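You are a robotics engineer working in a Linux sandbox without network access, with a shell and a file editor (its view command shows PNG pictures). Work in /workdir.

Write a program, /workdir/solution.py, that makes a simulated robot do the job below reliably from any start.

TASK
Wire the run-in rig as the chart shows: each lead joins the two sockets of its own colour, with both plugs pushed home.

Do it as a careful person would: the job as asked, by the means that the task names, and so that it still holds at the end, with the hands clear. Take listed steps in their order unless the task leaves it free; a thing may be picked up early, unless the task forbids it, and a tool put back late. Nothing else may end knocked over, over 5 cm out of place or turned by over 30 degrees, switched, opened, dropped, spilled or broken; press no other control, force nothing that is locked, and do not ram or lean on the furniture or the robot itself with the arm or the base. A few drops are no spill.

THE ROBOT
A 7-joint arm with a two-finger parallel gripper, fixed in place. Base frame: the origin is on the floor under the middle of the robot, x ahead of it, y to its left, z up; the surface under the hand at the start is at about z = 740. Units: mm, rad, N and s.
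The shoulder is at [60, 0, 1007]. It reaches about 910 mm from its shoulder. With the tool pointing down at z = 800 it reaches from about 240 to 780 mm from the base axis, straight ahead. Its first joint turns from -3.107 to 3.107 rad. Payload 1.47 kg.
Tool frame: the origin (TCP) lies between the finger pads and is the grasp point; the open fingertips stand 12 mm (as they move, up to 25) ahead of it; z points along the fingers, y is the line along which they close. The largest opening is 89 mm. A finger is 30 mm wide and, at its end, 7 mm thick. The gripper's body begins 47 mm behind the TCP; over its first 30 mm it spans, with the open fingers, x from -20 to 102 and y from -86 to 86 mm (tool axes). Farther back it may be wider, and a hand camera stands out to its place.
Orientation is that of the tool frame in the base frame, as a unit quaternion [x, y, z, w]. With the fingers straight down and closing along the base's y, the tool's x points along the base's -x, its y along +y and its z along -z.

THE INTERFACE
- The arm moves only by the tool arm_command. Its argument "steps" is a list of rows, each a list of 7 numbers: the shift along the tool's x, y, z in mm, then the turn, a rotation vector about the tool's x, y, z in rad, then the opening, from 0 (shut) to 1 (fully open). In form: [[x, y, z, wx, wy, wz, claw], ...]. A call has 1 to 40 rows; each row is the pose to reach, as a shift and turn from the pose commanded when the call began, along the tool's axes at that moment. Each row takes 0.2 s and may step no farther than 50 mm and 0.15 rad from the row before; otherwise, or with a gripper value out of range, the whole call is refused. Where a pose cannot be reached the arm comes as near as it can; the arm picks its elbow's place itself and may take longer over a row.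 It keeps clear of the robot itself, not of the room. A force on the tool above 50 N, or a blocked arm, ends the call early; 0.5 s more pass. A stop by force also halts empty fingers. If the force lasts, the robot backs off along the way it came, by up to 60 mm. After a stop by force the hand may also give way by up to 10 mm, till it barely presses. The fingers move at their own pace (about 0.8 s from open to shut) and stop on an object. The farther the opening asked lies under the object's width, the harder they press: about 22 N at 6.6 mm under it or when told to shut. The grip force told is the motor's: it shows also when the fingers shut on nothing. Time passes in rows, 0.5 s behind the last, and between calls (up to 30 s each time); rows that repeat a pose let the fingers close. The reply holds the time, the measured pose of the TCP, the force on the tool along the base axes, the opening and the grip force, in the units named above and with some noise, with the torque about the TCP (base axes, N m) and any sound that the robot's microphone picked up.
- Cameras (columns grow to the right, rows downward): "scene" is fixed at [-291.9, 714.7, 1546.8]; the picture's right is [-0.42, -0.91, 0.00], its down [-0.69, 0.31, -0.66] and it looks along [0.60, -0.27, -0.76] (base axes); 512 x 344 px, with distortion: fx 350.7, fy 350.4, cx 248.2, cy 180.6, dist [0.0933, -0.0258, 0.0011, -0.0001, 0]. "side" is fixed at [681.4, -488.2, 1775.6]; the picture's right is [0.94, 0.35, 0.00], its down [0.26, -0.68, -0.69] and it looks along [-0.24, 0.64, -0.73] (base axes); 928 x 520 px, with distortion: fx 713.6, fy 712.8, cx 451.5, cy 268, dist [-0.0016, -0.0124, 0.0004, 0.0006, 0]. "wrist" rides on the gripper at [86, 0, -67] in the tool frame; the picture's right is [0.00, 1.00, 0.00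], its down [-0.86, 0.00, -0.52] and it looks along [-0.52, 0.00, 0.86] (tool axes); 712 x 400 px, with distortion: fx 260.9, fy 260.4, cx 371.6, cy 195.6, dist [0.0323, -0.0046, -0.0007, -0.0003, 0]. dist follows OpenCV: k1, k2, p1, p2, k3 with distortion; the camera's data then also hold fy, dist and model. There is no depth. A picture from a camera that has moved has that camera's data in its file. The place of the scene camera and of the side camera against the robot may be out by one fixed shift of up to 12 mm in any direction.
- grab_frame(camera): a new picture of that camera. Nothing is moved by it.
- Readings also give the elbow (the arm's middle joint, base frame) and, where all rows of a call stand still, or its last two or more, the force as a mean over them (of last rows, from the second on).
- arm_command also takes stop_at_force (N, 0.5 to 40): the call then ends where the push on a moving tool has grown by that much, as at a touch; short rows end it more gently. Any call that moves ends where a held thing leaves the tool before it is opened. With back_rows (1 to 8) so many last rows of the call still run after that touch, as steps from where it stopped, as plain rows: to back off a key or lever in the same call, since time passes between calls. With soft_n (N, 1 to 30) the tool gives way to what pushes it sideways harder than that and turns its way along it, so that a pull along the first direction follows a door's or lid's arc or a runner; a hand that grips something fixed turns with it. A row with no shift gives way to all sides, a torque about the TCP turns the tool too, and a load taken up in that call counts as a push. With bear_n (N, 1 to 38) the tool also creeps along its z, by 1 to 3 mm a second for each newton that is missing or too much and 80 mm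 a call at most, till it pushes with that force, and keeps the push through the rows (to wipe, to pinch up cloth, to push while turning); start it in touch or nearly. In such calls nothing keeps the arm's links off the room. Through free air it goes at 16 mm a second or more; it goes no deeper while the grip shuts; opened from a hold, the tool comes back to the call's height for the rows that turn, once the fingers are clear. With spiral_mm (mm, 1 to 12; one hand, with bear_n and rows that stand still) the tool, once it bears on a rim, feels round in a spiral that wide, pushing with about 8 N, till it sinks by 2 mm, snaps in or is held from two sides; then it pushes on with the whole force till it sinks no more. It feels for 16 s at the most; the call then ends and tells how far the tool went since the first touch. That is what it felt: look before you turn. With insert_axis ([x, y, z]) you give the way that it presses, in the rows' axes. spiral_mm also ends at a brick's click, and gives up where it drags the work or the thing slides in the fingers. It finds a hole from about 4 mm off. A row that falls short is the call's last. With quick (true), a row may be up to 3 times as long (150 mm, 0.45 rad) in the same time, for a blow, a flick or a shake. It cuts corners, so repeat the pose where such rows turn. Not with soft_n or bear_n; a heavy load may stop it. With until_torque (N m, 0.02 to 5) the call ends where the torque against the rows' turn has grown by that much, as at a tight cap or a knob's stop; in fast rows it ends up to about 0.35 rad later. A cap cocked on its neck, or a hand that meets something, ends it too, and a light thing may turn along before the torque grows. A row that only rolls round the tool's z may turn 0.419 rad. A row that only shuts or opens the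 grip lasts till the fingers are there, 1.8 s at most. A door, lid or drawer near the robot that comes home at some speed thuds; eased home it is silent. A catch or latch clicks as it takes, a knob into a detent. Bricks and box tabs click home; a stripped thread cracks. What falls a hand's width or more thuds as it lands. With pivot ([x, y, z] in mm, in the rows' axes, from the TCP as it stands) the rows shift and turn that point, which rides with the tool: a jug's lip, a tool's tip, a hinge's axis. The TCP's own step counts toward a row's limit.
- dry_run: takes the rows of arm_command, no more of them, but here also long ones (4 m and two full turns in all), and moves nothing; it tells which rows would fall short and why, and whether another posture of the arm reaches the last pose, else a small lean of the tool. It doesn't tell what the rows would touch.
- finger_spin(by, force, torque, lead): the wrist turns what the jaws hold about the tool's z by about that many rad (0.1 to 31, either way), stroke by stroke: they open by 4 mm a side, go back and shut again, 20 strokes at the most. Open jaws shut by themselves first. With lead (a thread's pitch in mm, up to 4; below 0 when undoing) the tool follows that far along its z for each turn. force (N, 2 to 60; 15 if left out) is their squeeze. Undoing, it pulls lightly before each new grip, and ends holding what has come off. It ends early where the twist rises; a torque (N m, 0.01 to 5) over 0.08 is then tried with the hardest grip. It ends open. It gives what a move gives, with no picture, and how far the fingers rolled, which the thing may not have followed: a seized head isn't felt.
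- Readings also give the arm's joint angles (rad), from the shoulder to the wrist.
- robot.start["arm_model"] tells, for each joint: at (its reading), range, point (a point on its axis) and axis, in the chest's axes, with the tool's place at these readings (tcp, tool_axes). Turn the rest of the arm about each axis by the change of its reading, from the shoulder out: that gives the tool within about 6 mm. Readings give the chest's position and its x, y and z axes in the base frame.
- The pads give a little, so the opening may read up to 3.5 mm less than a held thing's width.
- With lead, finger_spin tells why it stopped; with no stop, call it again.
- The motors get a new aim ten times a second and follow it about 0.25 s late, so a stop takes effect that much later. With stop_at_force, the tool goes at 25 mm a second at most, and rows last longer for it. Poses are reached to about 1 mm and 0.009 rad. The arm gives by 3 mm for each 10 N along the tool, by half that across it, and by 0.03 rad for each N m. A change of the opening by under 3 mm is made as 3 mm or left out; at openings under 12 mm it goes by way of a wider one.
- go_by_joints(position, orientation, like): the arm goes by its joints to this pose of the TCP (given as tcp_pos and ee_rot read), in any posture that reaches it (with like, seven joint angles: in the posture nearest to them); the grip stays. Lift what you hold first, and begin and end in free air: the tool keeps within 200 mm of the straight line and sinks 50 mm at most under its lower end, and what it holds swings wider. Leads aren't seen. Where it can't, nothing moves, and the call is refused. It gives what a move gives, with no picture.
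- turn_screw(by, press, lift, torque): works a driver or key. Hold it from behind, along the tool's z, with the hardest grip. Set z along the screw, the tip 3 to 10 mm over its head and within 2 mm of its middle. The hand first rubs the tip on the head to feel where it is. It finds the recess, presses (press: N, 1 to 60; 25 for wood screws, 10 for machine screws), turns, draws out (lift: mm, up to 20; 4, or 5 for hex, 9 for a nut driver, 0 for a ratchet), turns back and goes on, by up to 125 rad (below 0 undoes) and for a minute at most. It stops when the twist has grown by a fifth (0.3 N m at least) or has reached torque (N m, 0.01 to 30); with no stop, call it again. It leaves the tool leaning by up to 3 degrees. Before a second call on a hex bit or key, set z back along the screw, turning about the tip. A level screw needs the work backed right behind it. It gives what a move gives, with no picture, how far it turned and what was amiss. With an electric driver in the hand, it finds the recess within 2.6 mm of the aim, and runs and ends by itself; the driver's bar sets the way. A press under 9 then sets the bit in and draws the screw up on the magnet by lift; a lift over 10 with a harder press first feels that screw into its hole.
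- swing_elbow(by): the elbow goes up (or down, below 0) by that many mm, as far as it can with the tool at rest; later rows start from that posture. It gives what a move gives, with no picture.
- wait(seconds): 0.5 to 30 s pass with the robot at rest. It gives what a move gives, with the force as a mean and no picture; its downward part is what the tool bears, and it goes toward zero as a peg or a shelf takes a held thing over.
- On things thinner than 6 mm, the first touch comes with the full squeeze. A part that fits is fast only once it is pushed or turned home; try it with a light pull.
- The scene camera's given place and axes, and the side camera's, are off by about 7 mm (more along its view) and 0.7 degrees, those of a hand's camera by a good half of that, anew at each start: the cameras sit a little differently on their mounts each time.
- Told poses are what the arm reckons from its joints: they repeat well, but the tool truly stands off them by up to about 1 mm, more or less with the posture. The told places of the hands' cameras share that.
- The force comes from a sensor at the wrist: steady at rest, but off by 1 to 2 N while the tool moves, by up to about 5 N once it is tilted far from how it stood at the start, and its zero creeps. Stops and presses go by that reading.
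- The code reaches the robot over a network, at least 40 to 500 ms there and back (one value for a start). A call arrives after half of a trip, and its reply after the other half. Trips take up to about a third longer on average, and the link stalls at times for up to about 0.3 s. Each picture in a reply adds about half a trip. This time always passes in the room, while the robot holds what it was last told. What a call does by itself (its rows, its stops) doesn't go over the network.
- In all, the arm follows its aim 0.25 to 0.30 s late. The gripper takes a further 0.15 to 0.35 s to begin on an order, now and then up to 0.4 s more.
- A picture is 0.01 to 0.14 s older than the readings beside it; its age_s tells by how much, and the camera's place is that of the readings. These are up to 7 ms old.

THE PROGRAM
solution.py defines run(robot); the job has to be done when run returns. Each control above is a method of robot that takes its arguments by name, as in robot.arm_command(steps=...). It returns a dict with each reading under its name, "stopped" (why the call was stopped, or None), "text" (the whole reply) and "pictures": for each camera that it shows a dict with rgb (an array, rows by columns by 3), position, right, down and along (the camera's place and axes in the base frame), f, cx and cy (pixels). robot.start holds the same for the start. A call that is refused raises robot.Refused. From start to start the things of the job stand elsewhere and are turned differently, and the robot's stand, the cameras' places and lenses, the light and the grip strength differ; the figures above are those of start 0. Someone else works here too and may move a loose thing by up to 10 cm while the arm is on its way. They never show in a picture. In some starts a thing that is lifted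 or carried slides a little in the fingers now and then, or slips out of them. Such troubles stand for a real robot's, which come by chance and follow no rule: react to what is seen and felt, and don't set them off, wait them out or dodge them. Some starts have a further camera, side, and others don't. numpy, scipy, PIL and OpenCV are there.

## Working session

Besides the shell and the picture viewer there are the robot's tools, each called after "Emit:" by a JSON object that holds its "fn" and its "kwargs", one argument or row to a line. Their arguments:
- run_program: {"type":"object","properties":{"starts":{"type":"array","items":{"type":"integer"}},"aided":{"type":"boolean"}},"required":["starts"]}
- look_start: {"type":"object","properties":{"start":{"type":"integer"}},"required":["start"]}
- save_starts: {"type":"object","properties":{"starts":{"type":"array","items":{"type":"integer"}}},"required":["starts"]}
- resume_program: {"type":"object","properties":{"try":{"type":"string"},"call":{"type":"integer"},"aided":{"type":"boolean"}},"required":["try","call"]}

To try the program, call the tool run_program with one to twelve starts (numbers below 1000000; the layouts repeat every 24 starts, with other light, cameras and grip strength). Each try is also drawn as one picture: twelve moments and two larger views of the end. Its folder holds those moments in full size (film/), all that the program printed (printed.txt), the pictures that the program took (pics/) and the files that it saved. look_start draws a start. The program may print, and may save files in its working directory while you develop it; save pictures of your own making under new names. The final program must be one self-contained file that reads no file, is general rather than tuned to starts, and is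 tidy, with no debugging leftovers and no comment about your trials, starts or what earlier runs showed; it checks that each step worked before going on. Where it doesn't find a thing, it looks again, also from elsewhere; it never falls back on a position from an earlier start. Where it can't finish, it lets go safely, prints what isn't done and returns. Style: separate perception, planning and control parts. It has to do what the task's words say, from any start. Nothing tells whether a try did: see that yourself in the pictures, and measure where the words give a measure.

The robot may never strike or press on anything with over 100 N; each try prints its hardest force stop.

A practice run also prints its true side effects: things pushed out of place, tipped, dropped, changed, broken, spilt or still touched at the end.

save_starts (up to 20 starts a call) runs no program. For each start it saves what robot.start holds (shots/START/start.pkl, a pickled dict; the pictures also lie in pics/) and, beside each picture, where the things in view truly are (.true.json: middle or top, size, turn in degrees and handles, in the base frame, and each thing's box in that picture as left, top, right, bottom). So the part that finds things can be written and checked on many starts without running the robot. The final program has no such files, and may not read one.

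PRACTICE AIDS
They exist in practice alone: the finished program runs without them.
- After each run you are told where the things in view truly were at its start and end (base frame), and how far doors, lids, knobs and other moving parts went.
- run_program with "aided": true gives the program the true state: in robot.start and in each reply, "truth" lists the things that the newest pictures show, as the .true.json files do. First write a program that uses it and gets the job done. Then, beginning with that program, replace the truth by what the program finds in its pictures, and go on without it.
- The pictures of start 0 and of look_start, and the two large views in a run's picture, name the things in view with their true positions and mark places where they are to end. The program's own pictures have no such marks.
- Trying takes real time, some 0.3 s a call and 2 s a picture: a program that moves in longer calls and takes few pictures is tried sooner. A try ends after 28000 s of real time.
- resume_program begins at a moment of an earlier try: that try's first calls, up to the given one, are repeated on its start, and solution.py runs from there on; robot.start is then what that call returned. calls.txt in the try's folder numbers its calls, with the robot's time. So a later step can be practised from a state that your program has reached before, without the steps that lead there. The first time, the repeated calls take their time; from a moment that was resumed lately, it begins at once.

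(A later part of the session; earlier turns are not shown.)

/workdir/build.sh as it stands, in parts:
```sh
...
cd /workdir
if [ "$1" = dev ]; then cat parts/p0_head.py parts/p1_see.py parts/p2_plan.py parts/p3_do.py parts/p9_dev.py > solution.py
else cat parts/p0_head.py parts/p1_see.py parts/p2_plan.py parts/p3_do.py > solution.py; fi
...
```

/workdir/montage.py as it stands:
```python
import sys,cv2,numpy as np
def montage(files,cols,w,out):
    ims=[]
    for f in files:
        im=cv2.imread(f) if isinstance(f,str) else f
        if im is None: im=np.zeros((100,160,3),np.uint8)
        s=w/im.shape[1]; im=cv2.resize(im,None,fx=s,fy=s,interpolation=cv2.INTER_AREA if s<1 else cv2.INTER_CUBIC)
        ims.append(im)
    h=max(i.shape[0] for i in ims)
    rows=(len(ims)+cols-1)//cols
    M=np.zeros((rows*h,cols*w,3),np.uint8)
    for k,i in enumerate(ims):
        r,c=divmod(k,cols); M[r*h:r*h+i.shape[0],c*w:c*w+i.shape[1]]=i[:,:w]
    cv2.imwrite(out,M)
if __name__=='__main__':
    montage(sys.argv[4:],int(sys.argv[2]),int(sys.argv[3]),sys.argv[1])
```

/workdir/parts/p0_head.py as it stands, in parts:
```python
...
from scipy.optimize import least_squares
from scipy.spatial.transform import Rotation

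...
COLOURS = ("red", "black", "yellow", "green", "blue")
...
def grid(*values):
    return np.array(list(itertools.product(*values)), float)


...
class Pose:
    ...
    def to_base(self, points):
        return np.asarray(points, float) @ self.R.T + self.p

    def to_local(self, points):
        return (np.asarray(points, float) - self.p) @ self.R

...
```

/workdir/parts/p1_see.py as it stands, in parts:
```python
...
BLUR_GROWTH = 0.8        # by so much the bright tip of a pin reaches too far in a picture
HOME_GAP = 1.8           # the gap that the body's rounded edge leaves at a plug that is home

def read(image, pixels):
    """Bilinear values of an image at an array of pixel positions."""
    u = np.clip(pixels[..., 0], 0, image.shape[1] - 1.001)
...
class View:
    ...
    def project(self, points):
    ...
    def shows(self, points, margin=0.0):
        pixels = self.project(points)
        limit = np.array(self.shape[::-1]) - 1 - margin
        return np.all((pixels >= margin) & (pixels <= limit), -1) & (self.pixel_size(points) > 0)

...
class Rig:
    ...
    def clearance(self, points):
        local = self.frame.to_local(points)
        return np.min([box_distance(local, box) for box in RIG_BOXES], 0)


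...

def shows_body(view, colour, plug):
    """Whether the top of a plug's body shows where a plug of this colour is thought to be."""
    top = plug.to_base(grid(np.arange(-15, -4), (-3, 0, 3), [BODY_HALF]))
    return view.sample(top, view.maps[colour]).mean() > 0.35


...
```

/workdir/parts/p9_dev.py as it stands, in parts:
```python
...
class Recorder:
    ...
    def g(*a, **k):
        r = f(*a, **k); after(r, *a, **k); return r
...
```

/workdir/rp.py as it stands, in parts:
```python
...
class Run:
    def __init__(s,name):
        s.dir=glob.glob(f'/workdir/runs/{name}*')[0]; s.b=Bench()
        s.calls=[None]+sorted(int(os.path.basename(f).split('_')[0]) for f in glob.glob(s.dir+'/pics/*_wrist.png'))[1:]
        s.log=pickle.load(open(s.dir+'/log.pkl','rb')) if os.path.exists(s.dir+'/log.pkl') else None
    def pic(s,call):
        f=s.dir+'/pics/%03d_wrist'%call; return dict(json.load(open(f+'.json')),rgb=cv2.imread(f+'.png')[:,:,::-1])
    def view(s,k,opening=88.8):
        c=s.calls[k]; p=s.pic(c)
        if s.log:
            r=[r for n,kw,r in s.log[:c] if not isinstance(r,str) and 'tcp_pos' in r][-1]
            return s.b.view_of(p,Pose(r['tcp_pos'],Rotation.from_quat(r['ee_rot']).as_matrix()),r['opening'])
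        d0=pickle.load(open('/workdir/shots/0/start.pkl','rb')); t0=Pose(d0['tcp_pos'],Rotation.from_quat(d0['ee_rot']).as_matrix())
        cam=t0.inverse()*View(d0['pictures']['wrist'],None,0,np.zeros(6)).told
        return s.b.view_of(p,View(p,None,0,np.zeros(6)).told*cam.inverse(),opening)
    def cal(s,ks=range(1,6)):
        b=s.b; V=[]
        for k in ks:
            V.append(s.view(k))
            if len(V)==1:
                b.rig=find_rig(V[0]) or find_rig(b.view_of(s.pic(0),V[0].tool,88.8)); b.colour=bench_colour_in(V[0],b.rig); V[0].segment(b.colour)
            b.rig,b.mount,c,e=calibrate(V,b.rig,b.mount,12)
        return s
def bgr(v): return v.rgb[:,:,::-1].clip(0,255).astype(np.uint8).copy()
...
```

View /workdir/tmp/m.png

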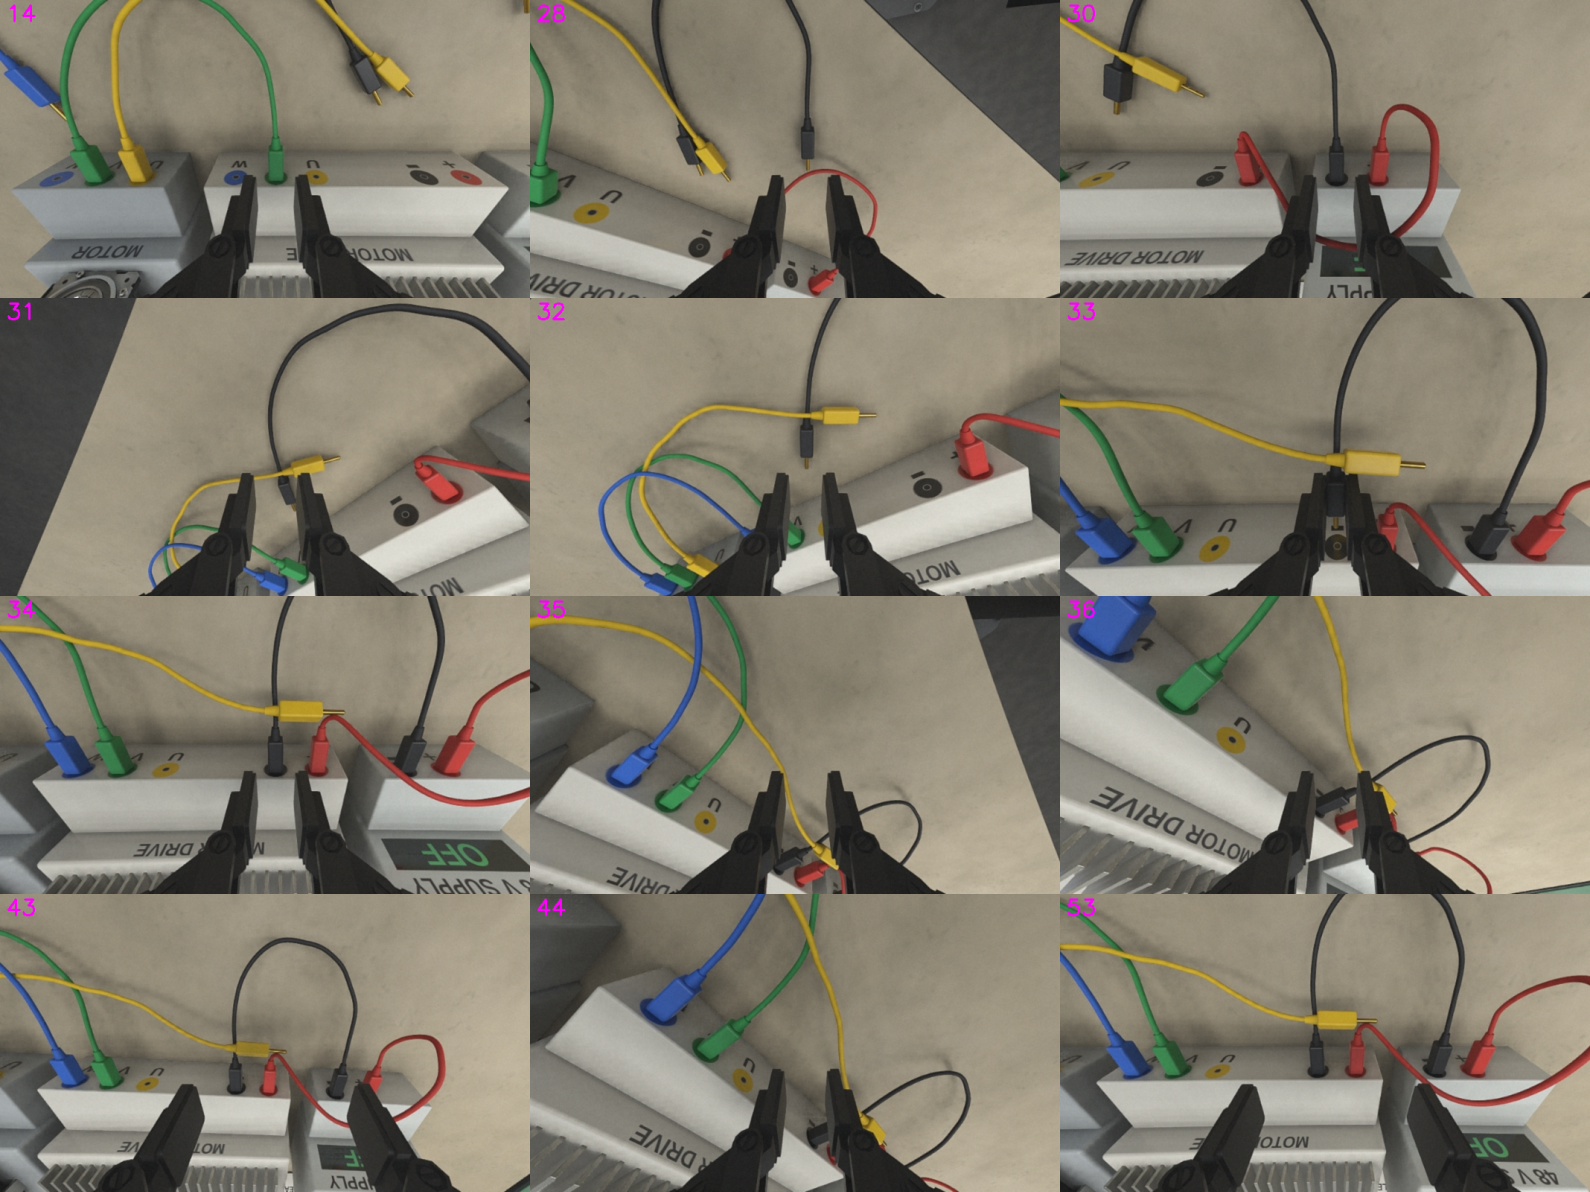

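```bash
cd /workdir; cat > lg.sh <<'E'
#!/bin/bash
cut -c1-${W:-260} runs/$1/printed.txt | grep -v "calibrate\|hole\|SOUND\|depth\|grasp\|it sank" | sed 's/    */ /g; s/\[ */[/g; s/  */ /g' | tr -d "'" | awk '/picture/{pic=$3; next} {print (pic?"p" pic " ":"") $0; pic=""}'
E
chmod +x lg.sh; ./lg.sh 009_start2
```

```text
p5  17.1 loose *red [-69.3 304.6 6.6] h-3 0.98 | *red [-77.4 188.8 6.6] h-4 0.90 | *bla [-122.4 150.7 6.5] h11 0.90 | *bla [-105.7 37.9 6.6] h8 0.81 | *yel [-70.6 -27.8 6.5] h-0 0.98 | *yel [-70. 88.2 6.5] h1 0.98 | *gre [-151.6 -184.7 6
 17.1 loose *red [-77.4 188.8 6.7] h-4 0.99 | *red [-69.5 304.6 6.7] h-3 0.98 | *bla [-122.4 151.5 6.7] h11 0.99 | *bla [-106.2 39.2 7.1] h7 0.95 | *yel [-69.7 -28.1 6.6] h0 0.99 | *yel [-69.8 88.1 6.5] h1 0.77 ; kept 4
 17.1 loose *red [-77.1 188.8 6.9] h-4 0.99 | *red [-69.6 303.9 7.3] h-5 0.98 | *bla [-121.8 151.2 6.8] h11 0.99 | *bla [-105.6 39. 6.8] h6 0.96 | *yel [-70. 88.3 6.8] h0 0.99 | *gre [-151.3 -184.6 6.7] h-22 0.98 | *gre [-108.8 -77.1 
 17.1 loose *yel [-69.5 88. 6.9] h1 0.98 | *yel [-69.9 -27.9 6.8] h-1 0.98 | *gre [-108.7 -77.2 6.7] h-22 0.99 | *gre [-151.1 -184.9 6.8] h-21 0.98 | *blu [29.4 -425.4 6.6] h4 0.87 | *blu [11.4 -311. 6.5] h7 0.74 ; kept 4
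 17.1 loose *gre [-151.1 -185.2 6.8] h-22 0.99 | *blu [11.4 -309.5 6.7] h9 0.84 | *blu [29.3 -424.5 6.6] h8 0.83 ; kept 7
 17.1 MOVE (green, [-151.1 -185.2 6.8] h-22, 0.99, 8)
 17.1 pick (body, set 8, 26.0, 1.5, lean 0, direct, , 0.0 0.0 0.5, [0. 2.8])
 47.1 by joints [0.52, 0.096, -0.466, 2.019, 0.054, 1.033, 2.773]
p6  48.9 loose *gre [-150.8 -185.2 6.9] h-22 0.99 | *gre [-108.5 -77.2 7. ] h-22 0.98 ; kept 8
 48.9 pick (body, set 8, 26.0, 1.5, lean 0, direct, , 0.0 0.0 0.0, [0. 2.8])
 57.6 shut 12.9
p7  68.4 pin [0.3 -0. -0.1] pitch -0.3
p8  82.0 gap 8 -0.4
 82.0 loose *yel [-69.2 -28.3 7.6] h1 0.96 | *blu [11.2 -309. 7. ] h9 0.99 | *blu [29.2 -423.5 6.9] h9 0.99 ; kept 6
 82.0 MOVE (yellow, [-69.2 -28.3 7.6] h1, 0.96, 7)
 82.0 pick (body, set 8, 26.0, 1.5, lean 0, direct, , 0.0 0.0 0.0, [0. 2.8])
p9  89.0 loose *yel [-70.1 87.9 7.1] h0 0.99 | *yel [-69.7 -27.8 6.9] h-0 0.98 ; kept 7
 89.0 pick (body, set 8, 26.0, 1.5, lean 0, direct, , 0.0 0.0 0.0, [0. 2.8])
 97.8 shut 13.3
p10  110.3 pin [0.4 -0. 0.2] pitch 0.1
p11  124.0 gap 7 -0.1
 124.0 loose *blu [29.2 -423.5 7. ] h9 0.99 | *blu [11.2 -309. 7. ] h9 0.99 ; kept 6
 124.0 MOVE (yellow, [-70.1 87.9 7.1] h0, 0.74, 4)
 124.0 pick (body, set 8, 26.0, 1.5, lean 0, direct, , 0.0 0.0 0.0, [-0.1 3. ])
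p12  134.7 loose *yel [-76. 77.9 7. ] h50 0.99 ; kept 7
 134.7 pick (body, set 8, 26.0, 1.5, lean 0, direct, , 0.0 0.0 0.5, [0. 2.1])
p13  139.3 loose *yel [-75.9 77.7 6.8] h50 0.99 ; kept 7
 139.3 pick (body, set 8, 26.0, 1.5, lean 0, direct, , 0.0 0.0 0.0, [0. 2.1])
 148.4 shut 12.9
p14  158.8 pin [0.4 -0. 0.4] pitch 0.3
p15  172.7 gap 4 -0.1
 172.7 loose ; kept 7
 172.7 MOVE (red, [-77.1 188.8 6.9] h-4, 0.99, 2)
 172.7 pick (body, set 15, 26.0, 1.5, lean 0, direct, , 0.0 0.9 1.2, [-0.7 3. ])
p16  181.1 loose *red [-77.2 188.7 6.9] h-4 0.99 | *red [-69.6 304.3 7. ] h-4 0.99 ; kept 5
 181.1 pick (body, set 8, 26.0, 5.3, lean 0, direct, , 2.5 2.5 2.8, [-0.7 3. ])
 189.5 shut 12.9
p17  198.9 pin [0.3 -0. 1.3] pitch 1.7
 210.9 SPIRAL
p18  218.4 gap 2 -0.2
 218.4 loose *red [-66.4 301.7 7. ] h28 0.98 ; kept 5
 218.4 MOVE (red, [-66.4 301.7 7. ] h28, 0.98, 0)
 218.4 pick (body, set 15, 21.0, 1.5, lean 0, direct, , 0.0 1.3 1.6, [0. 3.])
p19  226.4 loose *red [-66.6 301.7 6.8] h29 0.99 ; kept 5
 226.4 pick (body, set 8, 26.0, 5.3, lean 0, direct, , 2.5 2.5 2.8, [0. 3.])
 235.6 shut 13.3
p20  244.9 pin [0.3 -0. 0.9] pitch 1.2
 256.9 SPIRAL
p21  264.5 gap 0 -0.4
 264.5 loose ; kept 5
 264.5 MOVE (black, [-105.6 39. 6.8] h6, 0.96, 3)
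 264.5 pick (body, set 8, 21.0, 1.5, lean 0, direct, , 0.0 0.4 0.4, [0. 2.8])
p22  269.1 loose *bla [-70.7 -35. 6.9] h-3 0.89 | *bla [-122.1 149.5 7.2] h33 0.87 ; kept 3
Trying again: a black plug is not where it was seen
 269.1 MOVE (blue, [11.2 -309. 7. ] h9, 0.99, 6)
 269.1 pick (body, set 8, 21.0, 5.3, lean 6, direct, , 1.0 1.9 1.9, [0.1 2.2])
p23  275.8 loose *blu [11.9 -308.8 6.9] h9 0.99 | *blu [29.3 -423.5 7.1] h9 0.99 ; kept 3
 275.8 pick (body, set 8, 21.0, 5.3, lean 6, direct, , 2.2 3.2 3.2, [0.1 2.2])
 284.9 shut 13.3
p24  303.6 pin [0.6 0. 0.3] pitch 0.0
p25  317.5 gap 6 -0.4
 317.5 loose *bla [-68.3 -35.2 6.6] h-4 0.78 ; kept 3
 317.5 MOVE (blue, [29.3 -423.5 7.1] h9, 0.74, 9)
 317.5 pick (cord, set 90, 26.0, 0.8, lean 12, STAGE, , 4.4 11.2 12.2, [0.1 2.2])
p26  326.1 loose *blu [-65.3 -310.8 8.6] h-49 0.98 ; kept 3
Trying again: a blue plug is not where it was seen
 326.1 MOVE (blue, [-65.3 -310.8 8.6] h-49, 0.98, 9)
 326.1 pick (body, set 8, 26.0, 1.5, lean 0, direct, , 0.0 0.0 0.1, [-0.4 3. ])
p27  331.5 loose *blu [-64. -309.4 6.9] h-48 1.00 ; kept 3
 331.5 pick (body, set 8, 26.0, 5.3, lean 0, direct, , 2.5 2.5 2.6, [-0.4 3. ])
 340.6 shut 13.3
p28  350.5 pin [-0.4 0. -0.4] pitch -0.4
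p29  364.0 gap 9 -0.5
 364.0 loose ; kept 3
 364.0 MOVE (black, [-122.1 149.5 7.2] h33, 0.87, 1)
 364.0 pick (cord, set 50, 26.0, 0.8, lean 0, STAGE, , 0.0 6.0 6.0, [0. 2.5])
p30  372.2 loose *bla [-121.9 150.5 6.8] h33 0.95 ; kept 2
 372.2 pick (cord, set 50, 26.0, 0.8, lean 0, STAGE, , 0.0 6.0 6.0, [0. 2.6])
 382.9 STOP call 133 force [-0.1, 0.7, 0.7] 19.9
 385.3 shut 3.1
 385.3 set down [-180. 80. 6.5] h65
p31  400.3 loose *bla [-180. 79.5 6.8] h65 0.54 | *gre [-100. -70.4 5.8] h27 0.86 ; kept 1
 400.3 MOVE (black, [-180. 79.5 6.8] h65, 0.54, 1)
 400.3 pick (body, set 8, 26.0, 1.5, lean 0, direct, , 0.0 0.0 0.2, [0. 1.8])
p32  407.5 loose *bla [-179.9 80.6 6.7] h66 0.87 ; kept 2
 407.5 pick (body, set 15, 26.0, 1.5, lean 0, direct, , 0.0 0.9 1.1, [0. 1.8])
 418.3 shut 13.3
p33  432.3 pin [0.3 0. 0.7] pitch 0.8
 444.9 SPIRAL
p34  452.9 gap 1 -0.4
 452.9 loose ; kept 2
 452.9 MOVE (black, [-68.3 -35.2 6.6] h-4, 0.44, 3)
 452.9 pick (body, set 8, 21.0, 5.3, lean 0, direct, , 8.9 9.3 9.3, [0. 2.8])
p35  457.3 loose *bla [-75.6 -45.8 6.6] h-49 0.50 ; kept 1
 457.3 pick (cord, set 65, 26.0, 0.8, lean 0, STAGE, , 0.0 6.4 7.4, [0. -2.4])
 468.0 by joints [0.623, -0.087, -0.129, 2.222, -0.016, 1.005, -2.368]
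p36  469.8 loose *bla [-75.9 -46. 6.7] h-46 0.52 ; kept 1
 469.8 pick (cord, set 87, 26.0, 0.8, lean 0, STAGE, , 0.0 6.8 6.8, [0. -2.2])
 478.5 shut 2.7
 478.5 set down [-140. 60. 6.5] h-30
p37  493.4 loose ; kept 1
p38  500.0 loose ; kept 1
 500.0 search [black] True
p39  504.0 loose *gre [-101.8 -69.4 7.5] h26 0.97 ; kept 0
 504.0 search [black] True
 504.0 MOVE (green, [-101.8 -69.4 7.5] h26, 0.97, 5)
 504.0 pick (body, set 8, 26.0, 5.3, lean 0, direct, , 5.4 5.4 5.9, [0. 2.2])
 516.1 by joints [0.349, 0.024, -0.033, 2.098, 0.003, 1.018, 2.213]
p40  518.0 loose *gre [-101.1 -70. 6.8] h26 0.98 ; kept 0
 518.0 pick (body, set 8, 26.0, 5.3, lean 0, direct, , 5.3 5.3 5.3, [0. 2.2])
 527.1 shut 13.3
p41  535.9 pin [0. 0. 0.7] pitch 1.0
p42  549.4 gap 5 -0.6
 549.4 loose ; kept 0
p43  553.5 loose ; kept 0
 553.5 search [black] True
p44  557.7 loose ; kept 0
 557.7 search [black] True
 557.7 MOVE None
p45  561.4 loose *bla [-172.2 87.7 7.1] h-57 0.94 ; kept 0
 561.4 search [black] True
 561.4 MOVE (black, [-172.2 87.7 7.1] h-57, 0.94, 3)
 561.4 pick (body, set 8, 26.0, 5.3, lean 0, direct, , 1.8 1.8 2.5, [0. -2.3])
 575.0 by joints [0.693, -0.365, -0.031, 2.487, -0.009, 1.018, -2.265]
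p46  576.9 loose *bla [-171.3 86.4 7. ] h-57 0.99 ; kept 0
 576.9 pick (body, set 15, 26.0, 1.5, lean 0, direct, , 0.0 0.9 1.1, [0. -2.3])
 586.9 shut 12.9
p47  598.3 pin [-0.5 -0. -0.1] pitch 0.1
p48  612.0 gap 3 -0.2
 612.0 loose ; kept 0
 612.0 MOVE None
 622.3 by joints [0.265, 0.3, -0.169, 1.744, 0.056, 1.107, 2.435]
p49  624.1 gap 8 -0.2
 624.1 gap 9 -0.4
 624.1 gap 7 -0.1
p50  627.1 gap 4 0.1
 627.1 gap 5 -0.5
 627.1 gap 6 -0.5
p51  630.2 gap 2 -0.3
 630.2 gap 3 -0.8
p52  633.0 gap 0 -0.4
 633.0 gap 1 -0.5
All ten plugs are home.
```

```bash
cd /workdir; for s in 2 3 5 6 7 28; do echo == $s; grep -h "calibrate" runs/009_start$s/printed.txt | tail -1; cut -c1-200 runs/009_start$s/printed.txt | sed 's/    */ /g; s/\[ */[/g; s/  */ /g' | awk '/ pick /{g=$0; sub(/.*pick/,"",g); split(g,a,","); gap=a[2] a[4] a[5]} / shut /{sh=$3} / pin /{pin=$0; sub(/.* pin/,"",pin)} / hole /{h=$0; sub(/.*hole/,"",h); d=""; sp=0} /SPIRAL/{sp=1} / depth /{x=$0; sub(/.*depth/,"",x); sub(/F.*/,"",x); d=d x} / gap /{if(d!="")print $3, gap, sh, "pin" pin, "hole" h, (sp?"SPIRAL":""), d; d=""}' | tr -d "'"; done
```

```text
== 2
  17.1 calibrate [ 1.5 -1.2 -1.9] [-0.4 -0.1 -0.1] [530.6 274.9 739.3] [10, 3, 6, 7, 2] 0.06
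8  set 8 1.5 lean 0 12.9 pin [0.3 -0. -0.1] pitch -0.3 hole [-0. 0.2 0.1]   [5.2 -0. -0.5]  [18.5 0.1 -0.3] 
7  set 8 1.5 lean 0 13.3 pin [0.4 -0. 0.2] pitch 0.1 hole [0. -0.1 -0. ]   [4.9 0.2 -0.1]  [18. 0.2 0. ] 
4  set 8 1.5 lean 0 12.9 pin [0.4 -0. 0.4] pitch 0.3 hole [0. 0.1 -0.2]   [4.8 -0.1 0.4]  [17.3 0.2 0.3] 
2  set 8 5.3 lean 0 12.9 pin [0.3 -0. 1.3] pitch 1.7 hole [-0. 0.3 -0.1] SPIRAL  [0.2 0.3 -0. ]  [10.5 0.3 0.9]  [17.6 0.1 -0.3] 
0  set 8 5.3 lean 0 13.3 pin [0.3 -0. 0.9] pitch 1.2 hole [-0. -0.1 -0.2] SPIRAL  [0.3 0.2 -0.2]  [10. 0.4 1. ]  [17.1 0.3 0.2] 
6  set 8 5.3 lean 6 13.3 pin [0.6 0. 0.3] pitch 0.0 hole [0. 0.2 0.1]   [5.2 -0. -0.3]  [18.4 -0. -0.2] 
9  set 8 5.3 lean 0 13.3 pin [-0.4 0. -0.4] pitch -0.4 hole [0. -0. 0.3]   [5.2 0.3 -0.8]  [18.2 0.3 -0.7] 
1  set 15 1.5 lean 0 13.3 pin [0.3 0. 0.7] pitch 0.8 hole [0. 0.2 -0.4] SPIRAL  [-0.2 0.3 0.1]  [11.1 0.2 0.9]  [16.7 0.3 -0.2] 
5  set 8 5.3 lean 0 13.3 pin [0. 0. 0.7] pitch 1.0 hole [0. 0.1 -0.1]   [5. 0.3 -0.1]  [17.4 0.3 -0.3] 
3  set 15 1.5 lean 0 12.9 pin [-0.5 -0. -0.1] pitch 0.1 hole [-0. -0.1 -0.2]   [4.9 0.5 -0.1]  [17. 0.5 -0.6] 
== 3
  16.7 calibrate [ 3.  -0.1  3.7] [-0.3 -0.  -0.1] [425.2 451.2 739.5] [10, 2, 6, 10, 5] 0.05
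8  set 8 1.5 lean 0 13.3 pin [-0.6 -0. 0.1] pitch 0.5 hole [-0. 0.1 -0.2]   [4.8 0.5 0.3]  [17.3 0.4 -0.6] 
7  set 8 1.5 lean 0 13.3 pin [0.2 -0. 0.7] pitch 0.9 hole [0. -0.1 -0. ] SPIRAL  [1. 0.3 -0. ]  [10.5 0.6 0.3]  [17.7 0.6 -0.5] 
4  set 8 1.5 lean 0 12.8 pin [0.5 -0. 0.5] pitch 0.4 hole [0. -0. -0.2]   [4.8 0.4 -0.1]  [17.6 0.6 -0.3] 
2  set 15 5.3 lean 0 12.8 pin [-0.7 -0. 0.3] pitch 0.8 hole [0. 0.2 -0.2]   [4.5 0.4 0.1]  [16.8 0.9 -0.8] 
3  set 15 1.5 lean 0 12.8 pin [-0.2 0. 2.5] pitch 3.2 hole [0. 0.1 -0.3]   [4.4 0.6 -0. ]  [17.5 0.7 -0.4] 
1  set 15 1.5 lean 0 12.8 pin [-0. -0. 2.8] pitch 3.5 hole [-0. 0.3 -0. ] SPIRAL  [0.1 0.3 0.3]  [11.5 0.5 0.7]  [16.5 0.7 0.1] 
0  set 15 1.5 lean 0 12.8 pin [0.3 -0. 1.3] pitch 1.4 hole [0. -0.1 0.3]   [4.8 0.7 0.5]  [17.7 0.9 -0.4] 
5  set 8 5.3 lean 0 13.3 pin [-0.5 0. 1.2] pitch 2.0 hole [-0. 0. -0.5]   [5.1 0.4 -0.2]  [17.6 0.6 -0.2] 
6  set 8 5.3 lean 0 13.3 pin [-0. 0. -0.1] pitch -0.2 hole [-0. -0.3 -0.3]   [4.8 0.6 -0.1]  [17.4 0.6 -0.2] 
9  set 15 1.5 lean 0 13.3 pin [-0.3 -0. 0.3] pitch 0.5 hole [0. 0.2 0.1] SPIRAL  [0.9 0.2 -0.5]  [11.2 0.5 -0.1]  [17.6 0.5 -1. ] 
== 5
  14.7 calibrate [-1.2 -2.5  3.9] [ 0.1 -0.1 -0. ] [531.4 417.2 739.7] [10, 2, 6, 9, 5] 0.03
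2  set 8 1.5 lean 0 12.8 pin [-0.1 -0. 0.8] pitch 1.2 hole [-0. 0.4 -0.3] SPIRAL  [0.2 0. 0.4]  [9.2 -0.2 0.6]  [17.1 -0.1 -0.2] 
0  set 8 5.3 lean 0 12.8 pin [0. -0. 1.4] pitch 2.0 hole [-0. 0.3 -0.3] SPIRAL  [-0.5 0.4 0.5]  [9.1 -0.3 1.1]  [16.9 -0.2 -0.4] 
3  set 8 1.5 lean 0 12.8 pin [0. 0. 0.5] pitch 0.6 hole [0. 0.3 -0.4] SPIRAL  [0.1 0.3 -0. ]  [11.3 -0.1 0.3]  [17. 0. -0.5] 
7  set 8 1.5 lean 0 13.3 pin [0.5 -0. 0.3] pitch 0.1 hole [0. 0.4 -0.5]   [4.3 -0.4 0.4]  [17. -0.3 0.2] 
5  set 15 1.5 lean 0 12.8 pin [-0.5 -0. 0.6] pitch 1.1 hole [-0. 0.3 -0.4] SPIRAL  [-0.3 0.2 -0.7]  [10.1 -0.1 0.1]  [17. -0.2 -0.7] 
8  set 15 5.3 lean 0 12.8 pin [-0.8 0. -0.4] pitch -0.0 hole [0. 0.1 -0.5]   [4.7 -0.1 0.2]  [16.7 -0. -0. ] 
6  set 8 5.3 lean 0 12.8 pin [-0. -0. 0.4] pitch 0.6 hole [0. 0.1 -0.3]   [4.8 -0.2 0.3]  [17.1 -0.1 0.1] 
9  set 15 1.5 lean 0 12.8 pin [-0.1 0. 0.2] pitch 0.3 hole [0. 0.3 -0.3]   [5.2 -0.1 -0.1]  [17.6 -0.2 -0.3] 
4  set 8 1.5 lean 0 12.8 pin [0.2 -0. 0.6] pitch 0.7 hole [0. 0.4 -0.4] SPIRAL  [-0.2 -0.4 -0.1]  [10.3 -0.4 0.7]  [16.7 -0.6 -0. ] 
1  set 8 5.3 lean 0 12.8 pin [0.6 -0. 0.4] pitch 0.3 hole [-0. 0.3 -0.4]   [4.5 -0.3 0.6]  [16.6 -0. -0.1] 
== 6
  14.3 calibrate [-0.3  1.3 13.4] [-0.3  0.1 -0.2] [530.7 416.8 739.5] [10, 2, 6, 9, 5] 0.06
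7  set 8 1.5 lean 0 12.7 pin [-0.5 -0. 0.1] pitch 0.4 hole [-0. 0.3 -1.2] SPIRAL  [-0.7 -0.1 -0.2]  [10.2 0.6 0.7]  [16.7 0.2 -0.2] 
4  set 8 1.5 lean 0 12.7 pin [-0.1 0. 0.4] pitch 0.7 hole [0. 0.5 -1.1] SPIRAL  [-0.1 -0.2 -0.1]  [11. 0.2 0.6]  [17. 0.2 0.4] 
6  set 8 5.3 lean 0 12.7 pin [-0.2 -0. 1. ] pitch 1.5 hole [-0. 0.3 -1.2] SPIRAL  [-1.1 -0.3 -0. ]  [10.7 0.5 1. ]  [16.3 0.3 0.6] 
9  set 15 1.5 lean 0 13.3 pin [-0.4 -0. -0. ] pitch 0.2 hole [0. 0.5 -1.3]   [4.5 0. 0.5]  [16.3 0.1 0.1] 
3  set 15 1.5 lean 0 12.7 pin [-1. 0. 0.] pitch 0.6 hole [0. 0.5 -1.3] SPIRAL  [-0.7 0.3 0.2]  [9.9 0.4 0.5]  [15.9 0.2 -1. ] 
1  set 15 1.5 lean 0 13.3 pin [-0.4 0. 0.9] pitch 1.4 hole [-0. 0.1 -0.8] SPIRAL  [-1.1 0.7 -0.9]  [11.2 0.5 0.1]  [15.9 0.7 -0.7] 
2  set 15 1.5 lean 0 13.3 pin [-0.7 -0. -0. ] pitch 0.4 hole [-0. 0.3 -0.9] SPIRAL  [-0.3 0.5 -0. ]  [10.8 0.4 0.1]  [16.1 0.5 -0.6] 
0  set 8 5.3 lean 0 13.3 pin [-0.8 0. 0.4] pitch 1.1 hole [0. 0.1 -1. ] SPIRAL  [-1.5 0.4 -0.2]  [10.5 0.5 0.8]  [16.7 0.3 -0. ] 
5  set 8 1.5 lean 0 13.3 pin [-3.5 0. 6.5] pitch 11.6 hole [0. 0.1 -1.1] SPIRAL  [-1.6 0.3 -0.9]  [11.3 0.7 0.3]  [17.4 0.6 1. ] 
8  set 8 5.3 lean 0 12.7 pin [-0.3 -0. 1.5] pitch 2.4 hole [0. 0.3 -1.4] SPIRAL  [-1.7 -0.1 0.7]  [10.2 0.4 1. ]  [15.9 0.3 0.2] 
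== 7
  23.1 calibrate [-0.8 -2.6 -3.7] [-0.2  0.2  0.1] [567.9 310.8 742. ] [10, 3, 6, 8, 4] 0.17
8  set 8 5.3 lean 0 12.9 pin [-0.6 0. -0.2] pitch 0.1 hole [0. 0.5 -0.5]   [4.2 0.4 -0.3]  [17.2 0.5 -0.3] 
7  set 8 1.5 lean 0 12.9 pin [-0.1 0. 0.1] pitch 0.2 hole [0. 0.6 -0.3] SPIRAL  [1.1 0.6 -0. ]  [10.5 0.5 0. ]  [17. 0.5 -0.1] 
5  set 15 5.3 lean 0 12.9 pin [-0.5 0. 0.2] pitch 0.6 hole [0. 1. -0.] SPIRAL  [1.2 0.3 -0.4]  [10.4 0.3 -0.1]  [17.4 0.4 -0.6] 
6  set 8 5.3 lean 0 12.9 pin [-0.1 0. 1.7] pitch 2.5 hole [-0. 0.8 -0.1] SPIRAL  [1.5 0.2 -0.6]  [12.1 0.3 -0.5]  [18.1 0.4 -0.6] 
9  set 15 1.5 lean 0 13.2 pin [0. 0. -0.] pitch -0.1 hole [0. 0.8 -0.6]   [3.8 0.5 -0.2]  [17.1 0.1 -0.4] 
2  set 15 1.5 lean 0 13.2 pin [-1.1 0. 0.2] pitch 0.8 hole [-0. 0.9 0.3] SPIRAL  [1.3 0.4 -0.5]  [10.1 0.3 -0.2]  [17.6 0.5 -1.1] 
0  set 15 1.5 lean 0 13.2 pin [-1.4 0. -0.2] pitch 0.5 hole [0. 1.4 0.1]   [4.9 0.2 -0.3]  [17.9 0.3 -0.8] 
1  set 15 1.5 lean 0 13.2 pin [-0.7 -0. -0. ] pitch 0.3 hole None SPIRAL  [1. 1.4 -0.1]  [10.4 1.7 0. ]  [17.3 1.5 -1. ] 
3  set 8 5.3 lean 0 13.2 pin [0.6 -0. 1. ] pitch 1.1 hole [-0. 0.8 0.5] SPIRAL  [0.8 0.2 0.5]  [10.1 0.4 0.7]  [17.2 0.5 0. ] 
== 28
  22.2 calibrate [ 1.3 -5.2 -6. ] [0.1 0.2 0. ] [565.6 311.1 739.5] [10, 3, 5, 8, 4] 0.05
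4  set 8 1.5 lean 0 13.2 pin [-0. 0. -0.1] pitch -0.1 hole [0. 0.2 -0. ]   [5. -0.8 -0.3]  [17.7 -1. -0.5] 
7  set 22 1.5 lean 6 13.2 pin [-0. -0. 1.2] pitch 1.3 hole [-0. 0.3 -0. ] SPIRAL  [0.8 -0.7 -0.7]  [11.5 -0.8 0. ]  [17.7 -1.1 -1.2] 
8  set 15 1.5 lean 0 12.8 pin [0.1 0. -0.4] pitch -0.5 hole [0. 0. 0.4]   [5. -0.8 -0.6]  [18.2 -0.7 -0.9] 
6  set 15 1.5 lean 0 12.8 pin [0.5 -0. 0.6] pitch 0.4 hole [0. 0.3 0.2] SPIRAL  [1.8 -0.9 -0.1]  [12.5 -0.9 0.2]  [17.8 -1.1 -0.4] 
3  set 8 1.5 lean 6 13.2 pin [-0.3 0. 0.2] pitch 0.5 hole [-0. 0.4 -0.4] SPIRAL  [0.2 -0.6 0.2]  [10.9 -0.8 0.4]  [17. -0.9 -0.5] 
1  set 15 1.5 lean 0 12.8 pin [-0.2 0. 0.7] pitch 1.0 hole [-0. 0.1 0.2] SPIRAL  [-0. -0.3 -1. ]  [11.5 -0.7 -0.2]  [16.8 -0.6 -1.1] 
0  set 15 1.5 lean 0 13.2 pin [0.1 -0. 0.6] pitch 0.7 hole [-0. 0.1 -0.2] SPIRAL  [0.1 -0.3 -0.6]  [12. -0.6 -0.2]  [16.8 -0.7 -0.8] 
2  set 8 5.3 lean 0 13.2 pin [0.1 -0. 0.4] pitch 0.5 hole [-0. 0.3 -0.1] SPIRAL  [-0.4 -0.3 -0.2]  [9.8 -0.9 0.7]  [16.8 -0.8 -0.8] 
9  set 15 1.5 lean 0 13.2 pin [1.3 -0. 0.8] pitch 0.2 hole [0. 0.3 0. ]   [5.2 -0.9 -0.3]  [18.4 -1. -0.5] 
5  set 22 1.5 lean 0 13.2 pin [-0.5 0. 1.2] pitch 1.5 hole [-0. 0.2 -0. ]   [5. -0.4 0.2]  [17.9 -1. -0.7] 
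```

```bash
cd /workdir; nproc; python3 - <<'E'
from rp import *
r=Run('009_start7')
c=r.calls[34]
print(r.log[c][0], [k for k in r.log[c][2]])
for t in r.log[c][2]['truth']: print(str(t)[:300])
E
```

```text
2
grab_frame ['stopped', 'text', 'taken', 'truth', 'pictures']
{'name': 'red lead', 'centre': [382.0, 418.0, 821.0], 'corners': [[449.0, 371.0, 786.0], [367.0, 453.0, 786.0], [322.0, 418.0, 823.0], [441.0, 367.0, 787.0]], 'top_z': 850.0}
{'name': 'red plug', 'centre': [387.0, 473.0, 786.0], 'size': [13.0, 13.0, 60.0], 'yaw': -45.0, 'tilt': 90, 'foot_top_z': [779.0, 793.0]}
{'name': 'red plug', 'centre': [468.0, 391.0, 786.0], 'size': [13.0, 13.0, 60.0], 'yaw': -45.0, 'tilt': 90, 'foot_top_z': [779.0, 793.0]}
{'name': 'black lead', 'centre': [388.0, 338.0, 772.0], 'corners': [[475.0, 345.0, 786.0], [394.0, 426.0, 786.0], [339.0, 344.0, 764.0], [389.0, 288.0, 764.0]], 'top_z': 786.0}
{'name': 'black plug', 'centre': [413.0, 446.0, 786.0], 'size': [13.0, 13.0, 60.0], 'yaw': -45.0, 'tilt': 90, 'foot_top_z': [779.0, 793.0]}
{'name': 'black plug', 'centre': [495.0, 365.0, 786.0], 'size': [13.0, 13.0, 60.0], 'yaw': -45.0, 'tilt': 90, 'foot_top_z': [779.0, 793.0]}
{'name': 'yellow lead', 'centre': [545.0, 213.0, 777.0], 'corners': [[656.0, 164.0, 786.0], [467.0, 329.0, 790.0], [467.0, 329.0, 790.0], [618.0, 147.0, 779.0]], 'top_z': 790.0}
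{'name': 'yellow plug', 'centre': [447.0, 349.0, 789.0], 'size': [13.0, 13.0, 60.0], 'yaw': 45.0, 'tilt': 88, 'foot_top_z': [779.0, 800.0]}
{'name': 'yellow plug', 'centre': [676.0, 184.0, 786.0], 'size': [13.0, 13.0, 60.0], 'yaw': -45.0, 'tilt': 90, 'foot_top_z': [779.0, 793.0]}
{'name': 'green lead', 'centre': [583.0, 151.0, 769.0], 'corners': [[682.0, 138.0, 786.0], [571.0, 250.0, 786.0], [535.0, 188.0, 765.0], [606.0, 100.0, 764.0]], 'top_z': 786.0}
{'name': 'green plug', 'centre': [590.0, 270.0, 786.0], 'size': [13.0, 13.0, 60.0], 'yaw': -45.0, 'tilt': 90, 'foot_top_z': [779.0, 793.0]}
{'name': 'green plug', 'centre': [702.0, 158.0, 786.0], 'size': [13.0, 13.0, 60.0], 'yaw': -45.0, 'tilt': 90, 'foot_top_z': [779.0, 793.0]}
{'name': 'blue lead', 'centre': [608.0, 123.0, 775.0], 'corners': [[709.0, 112.0, 786.0], [597.0, 224.0, 786.0], [556.0, 146.0, 772.0], [641.0, 74.0, 772.0]], 'top_z': 786.0}
{'name': 'blue plug', 'centre': [617.0, 243.0, 786.0], 'size': [13.0, 13.0, 60.0], 'yaw': -45.0, 'tilt': 90, 'foot_top_z': [779.0, 793.0]}
{'name': 'blue plug', 'centre': [728.0, 132.0, 786.0], 'size': [13.0, 13.0, 60.0], 'yaw': -45.0, 'tilt': 90, 'foot_top_z': [779.0, 793.0]}
```

```bash
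cd /workdir; cat > t_states.py <<'E'
import sys
from rp import *
for name in sys.argv[1:]:
    r=Run(name); seen=set()
    for k,c in enumerate(r.calls):
        if c is None: continue
        for t in r.log[c][2].get('truth',[]):
            if 'plug' in t['name']:
                z=t['centre'][2]
                seated=abs(z-786)<1.1 and t['tilt']>=89 and abs((t['yaw']+45+45)%90-45)<8
                if (z>748.5 or t['tilt']<86) and not seated:
                    key=(t['name'],tuple(np.round(np.array(t['centre'])/12)))
                    if key not in seen and r.log[c-1][2]['opening']>15:
                        seen.add(key); print(name,k,t['name'],t['centre'],t['yaw'],t['tilt'])
E
python3 t_states.py 009_start2 009_start3 009_start5 009_start6 009_start7 009_start28 008_start1
```

```text
Traceback (most recent call last):
  File "/workdir/t_states.py", line 7, in <module>
    for t in r.log[c][2].get('truth',[]):
             ~~~~~^^^
IndexError: list index out of range
```

```bash
cd /workdir; python3 - <<'E'
from rp import *
for n in ('009_start2','009_start3','009_start5','009_start6','009_start7','009_start28'):
    r=Run(n); g=[i for i,(a,_,_) in enumerate(r.log) if a=='grab_frame']
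    print(n,len(r.log),r.calls[-3:],g[-3:],len(g),len(r.calls)); 
E
tail -3 runs/009_start2/calls.txt; ls runs/009_start2/pics | tail -3; grep -c . runs/009_start2/calls.txt; grep REFUSED runs/009*/printed.txt
```

```text
009_start2 210 [240, 242, 244] [204, 206, 208] 43 44
009_start3 207 [240, 242, 244] [201, 203, 205] 45 46
009_start5 217 [249, 251, 253] [211, 213, 215] 50 51
009_start6 238 [273, 275, 277] [232, 234, 236] 47 48
009_start7 217 [249, 251, 253] [211, 213, 215] 54 55
009_start28 210 [240, 242, 244] [204, 206, 208] 43 44
224 633.0 s arm_command
225 633.5 s grab_frame
226 636.1 s arm_command
264_wrist.png
266_wrist.json
266_wrist.png
226
```

```bash
cd /workdir; python3 - <<'E'
s=open('rp.py').read()
s=s.replace("s.dir=glob.glob(f'/workdir/runs/{name}*')[0]","s.dir=f'/workdir/runs/{name}'")
s=s.replace("    def pic(s,call):","        s.idx=[0]+[i for i,(a,_,_) in enumerate(s.log) if a=='grab_frame'] if s.log else None\n    def truth(s,k): return s.log[s.idx[k]][2].get('truth',[])\n    def pic(s,call):")
s=s.replace("s.log[:c] if","s.log[:s.idx[k]] if")
open('rp.py','w').write(s)
E
cat > t_states.py <<'E'
import sys
from rp import *
for name in sys.argv[1:]:
    r=Run(name); seen=set()
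    for k,c in enumerate(r.calls):
        if c is None: continue
        for t in r.truth(k):
            if 'plug' in t['name']:
                z=t['centre'][2]
                seated=abs(z-786)<1.1 and t['tilt']>=89 and abs((t['yaw']+45+45)%90-45)<8
                if (z>748.5 or t['tilt']<86) and not seated:
                    key=(t['name'],tuple(np.round(np.array(t['centre'])/12)))
                    if key not in seen and r.log[r.idx[k]-1][2]['opening']>15:
                        seen.add(key); print(name,k,t['name'],t['centre'],t['yaw'],t['tilt'])
E
python3 t_states.py 009_start2 009_start3 009_start5 009_start6 009_start7 009_start28
```

```text
009_start2 15 black plug [508.0, 202.0, 748.0] -48.0 80
009_start2 31 black plug [511.0, 203.0, 748.0] -17.0 84
009_start2 34 black plug [509.0, 190.0, 750.0] -92.0 75
009_start2 37 black plug [344.0, 203.0, 765.0] -83.0 35
009_start5 27 yellow plug [473.0, 247.0, 756.0] 57.0 61
009_start5 27 yellow plug [641.0, 290.0, 787.0] -44.0 87
009_start5 28 yellow plug [467.0, 244.0, 749.0] 39.0 90
009_start7 30 yellow plug [469.0, 294.0, 748.0] 11.0 85
009_start7 34 yellow plug [447.0, 349.0, 789.0] 45.0 88
```

```bash
cd /workdir; python3 - <<'E'
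from rp import *
ims=[]
for n,ks in (('009_start2',(35,36,37,38,43,44,45)),('009_start5',(27,28))):
    r=Run(n).cal()
    for k in ks:
        im=bgr(r.view(k)); cv2.putText(im,n[-1]+':'+str(k),(8,28),0,1,(255,0,255),2); ims.append(im)
        print(n,k,[(t['centre'],t['tilt']) for t in r.truth(k) if t['name']=='black plug'])
montage(ims,3,530,'tmp/m.png')
E
```

```text
009_start2 35 [([378.0, 411.0, 786.0], 90), ([509.0, 190.0, 750.0], 75)]
009_start2 36 [([378.0, 411.0, 786.0], 90), ([509.0, 190.0, 750.0], 75)]
009_start2 37 [([378.0, 411.0, 786.0], 90), ([344.0, 203.0, 765.0], 35)]
009_start2 38 [([378.0, 411.0, 786.0], 90), ([349.0, 215.0, 746.0], 90)]
009_start2 43 [([378.0, 411.0, 786.0], 90), ([349.0, 215.0, 746.0], 90)]
009_start2 44 [([378.0, 411.0, 786.0], 90), ([349.0, 215.0, 746.0], 90)]
009_start2 45 [([378.0, 411.0, 786.0], 90), ([349.0, 215.0, 746.0], 90)]
009_start5 27 [([289.0, 582.0, 746.0], 90), ([459.0, 471.0, 786.0], 91)]
009_start5 28 [([289.0, 582.0, 746.0], 90), ([459.0, 471.0, 786.0], 91)]
```

View /workdir/tmp/m.png

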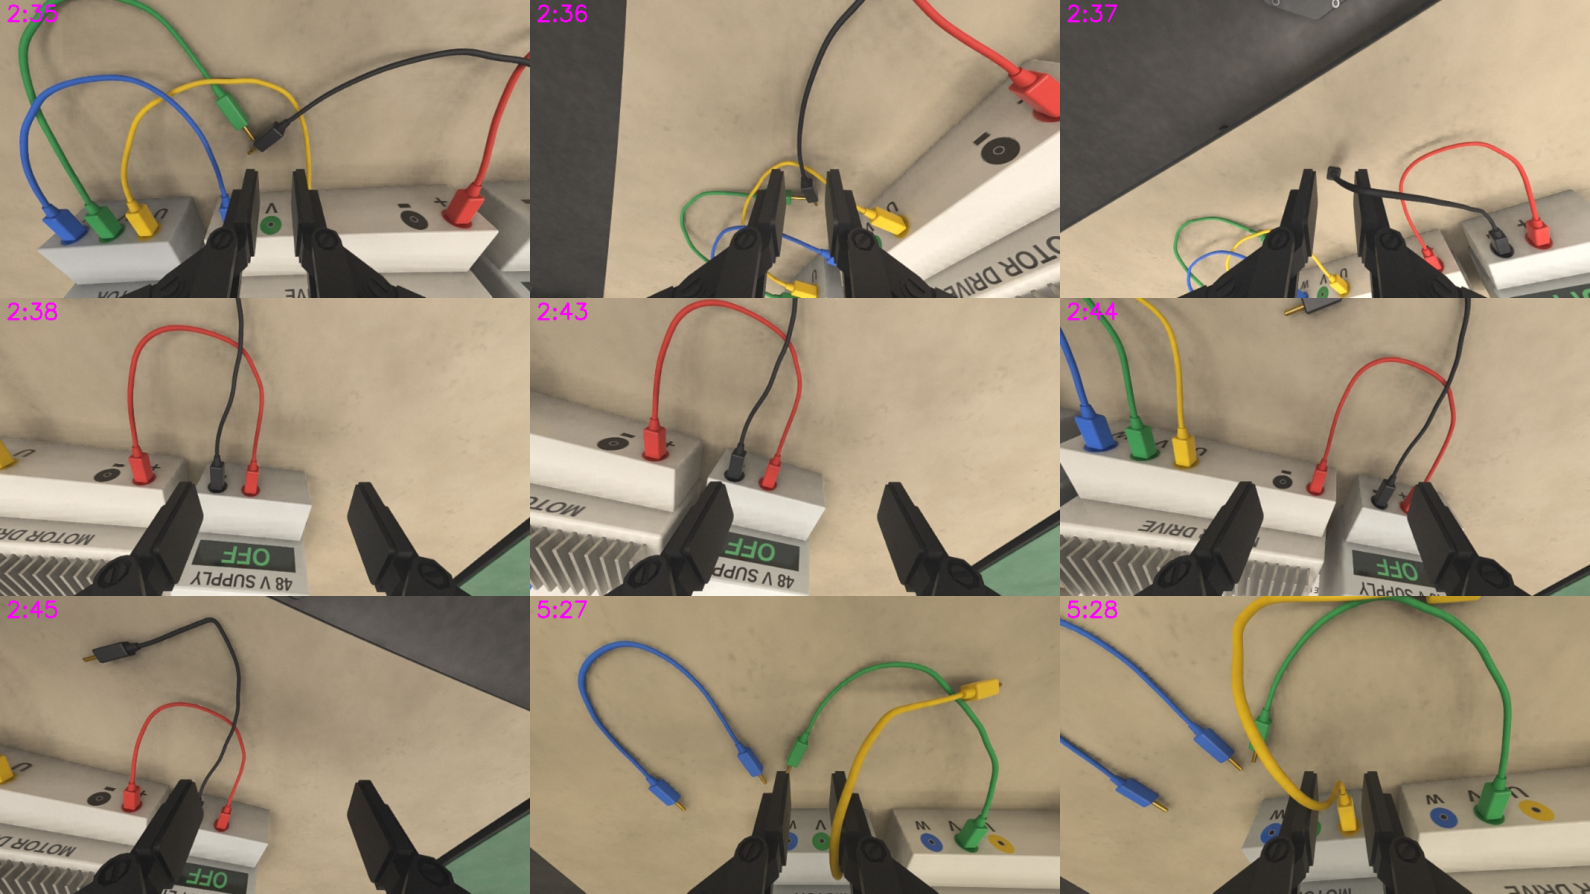

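```bash
cd /workdir; cp -r parts tmp/parts_009; python3 - <<'E'
import re
p='parts/p0_head.py'; s=open(p).read()
s=s.replace('''    return np.array(list(itertools.product(*values)), float)''','''    return np.stack(np.meshgrid(*values, indexing="ij"), -1).reshape(-1, len(values)).astype(float)''')
s=s.replace("from scipy.spatial.transform import Rotation","from scipy.spatial import cKDTree\nfrom scipy.spatial.transform import Rotation")
open(p,'w').write(s)
p='parts/p1_see.py'; s=open(p).read()
s=s.replace('''def shows_body(view, colour, plug):''','''def carve(views, rig):
    """For each colour, the points over the bench at which views from many places agree on a lead."""
    points = rig.frame.to_base(grid(np.arange(-240, 60, VOXEL), np.arange(-500, 500, VOXEL), np.arange(VOXEL, 100, VOXEL)))
    votes = np.zeros((len(points), len(COLOURS) + 1), np.int8)
    for view in views:
        labels = np.argmax([view.maps[colour] for colour in COLOURS] + [np.full(view.shape, 0.35)], 0)
        seen = np.nonzero(view.shows(points))[0]
        columns, rows = np.round(view.project(points[seen])).astype(int).T
        votes[seen, labels[rows, columns]] += ~view.hidden[rows, columns]
        points, votes = points[votes[:, -1] < 2], votes[votes[:, -1] < 2]
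    enough = np.maximum(3 + 2 * votes[:, -1], 0.6 * votes.sum(1))
    leads = {}
    for k, colour in enumerate(COLOURS):
        found = points[(votes[:, k] >= enough) & (rig.clearance(points) > 4)]
        bulk = neighbours_within(found, 25)
        leads[colour] = found[(bulk > 25) & (bulk < 1500)]
    return leads


def neighbours_within(points, radius):
    return cKDTree(points).query_ball_point(points, radius, return_length=True)


def shows_body(view, colour, plug):''')
s=s.replace('''HOME_GAP = 1.8           # the gap that the body's rounded edge leaves at a plug that is home
''','''HOME_GAP = 1.8           # the gap that the body's rounded edge leaves at a plug that is home
VOXEL = 2.5

''')
open(p,'w').write(s)
E
cat > t_carve.py <<'E'
import sys,time
from rp import *
r=Run(sys.argv[1]).cal(); ks=eval(sys.argv[2])
V=[r.view(k) for k in ks]; t=time.time()
L=carve(V,r.b.rig); print(time.time()-t,{c:len(p) for c,p in L.items()})
im=np.full((520+260,1600,3),255,np.uint8)
C={'red':(0,0,255),'black':(0,0,0),'yellow':(0,190,220),'green':(0,160,0),'blue':(255,0,0)}
for c,p in L.items():
    if not len(p): continue
    q=r.b.rig.frame.to_local(p); n=neighbours_within(p,7); print(c,'thickest',q[n.argmax()],n.max(),np.median(n), neighbours_within(p,25).max())
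    for x,y,z in q:
        cv2.circle(im,(int(800-y*1.5),int(100-x*1.5)),1,C[c],-1); cv2.circle(im,(int(800-y*1.5),int(760-z*2)),1,C[c],-1)
cv2.imwrite('tmp/m.png',im)
E
python3 t_carve.py 009_start7 "[37,38,39,40,41,42,43,45,46,47,48,49,50]"
```

```text
4.474586486816406 {'red': 1743, 'black': 13171, 'yellow': 3018, 'green': 2724, 'blue': 1990}
red thickest [-27.5 127.5  45. ] 81 43.0 680
black thickest [ -32.5 -220.    45. ] 81 44.0 1321
yellow thickest [-62.5 100.   57.5] 81 43.0 1174
green thickest [ -30.  -202.5   47.5] 81 44.0 1025
blue thickest [-30.  -82.5  47.5] 81 45.0 771
```

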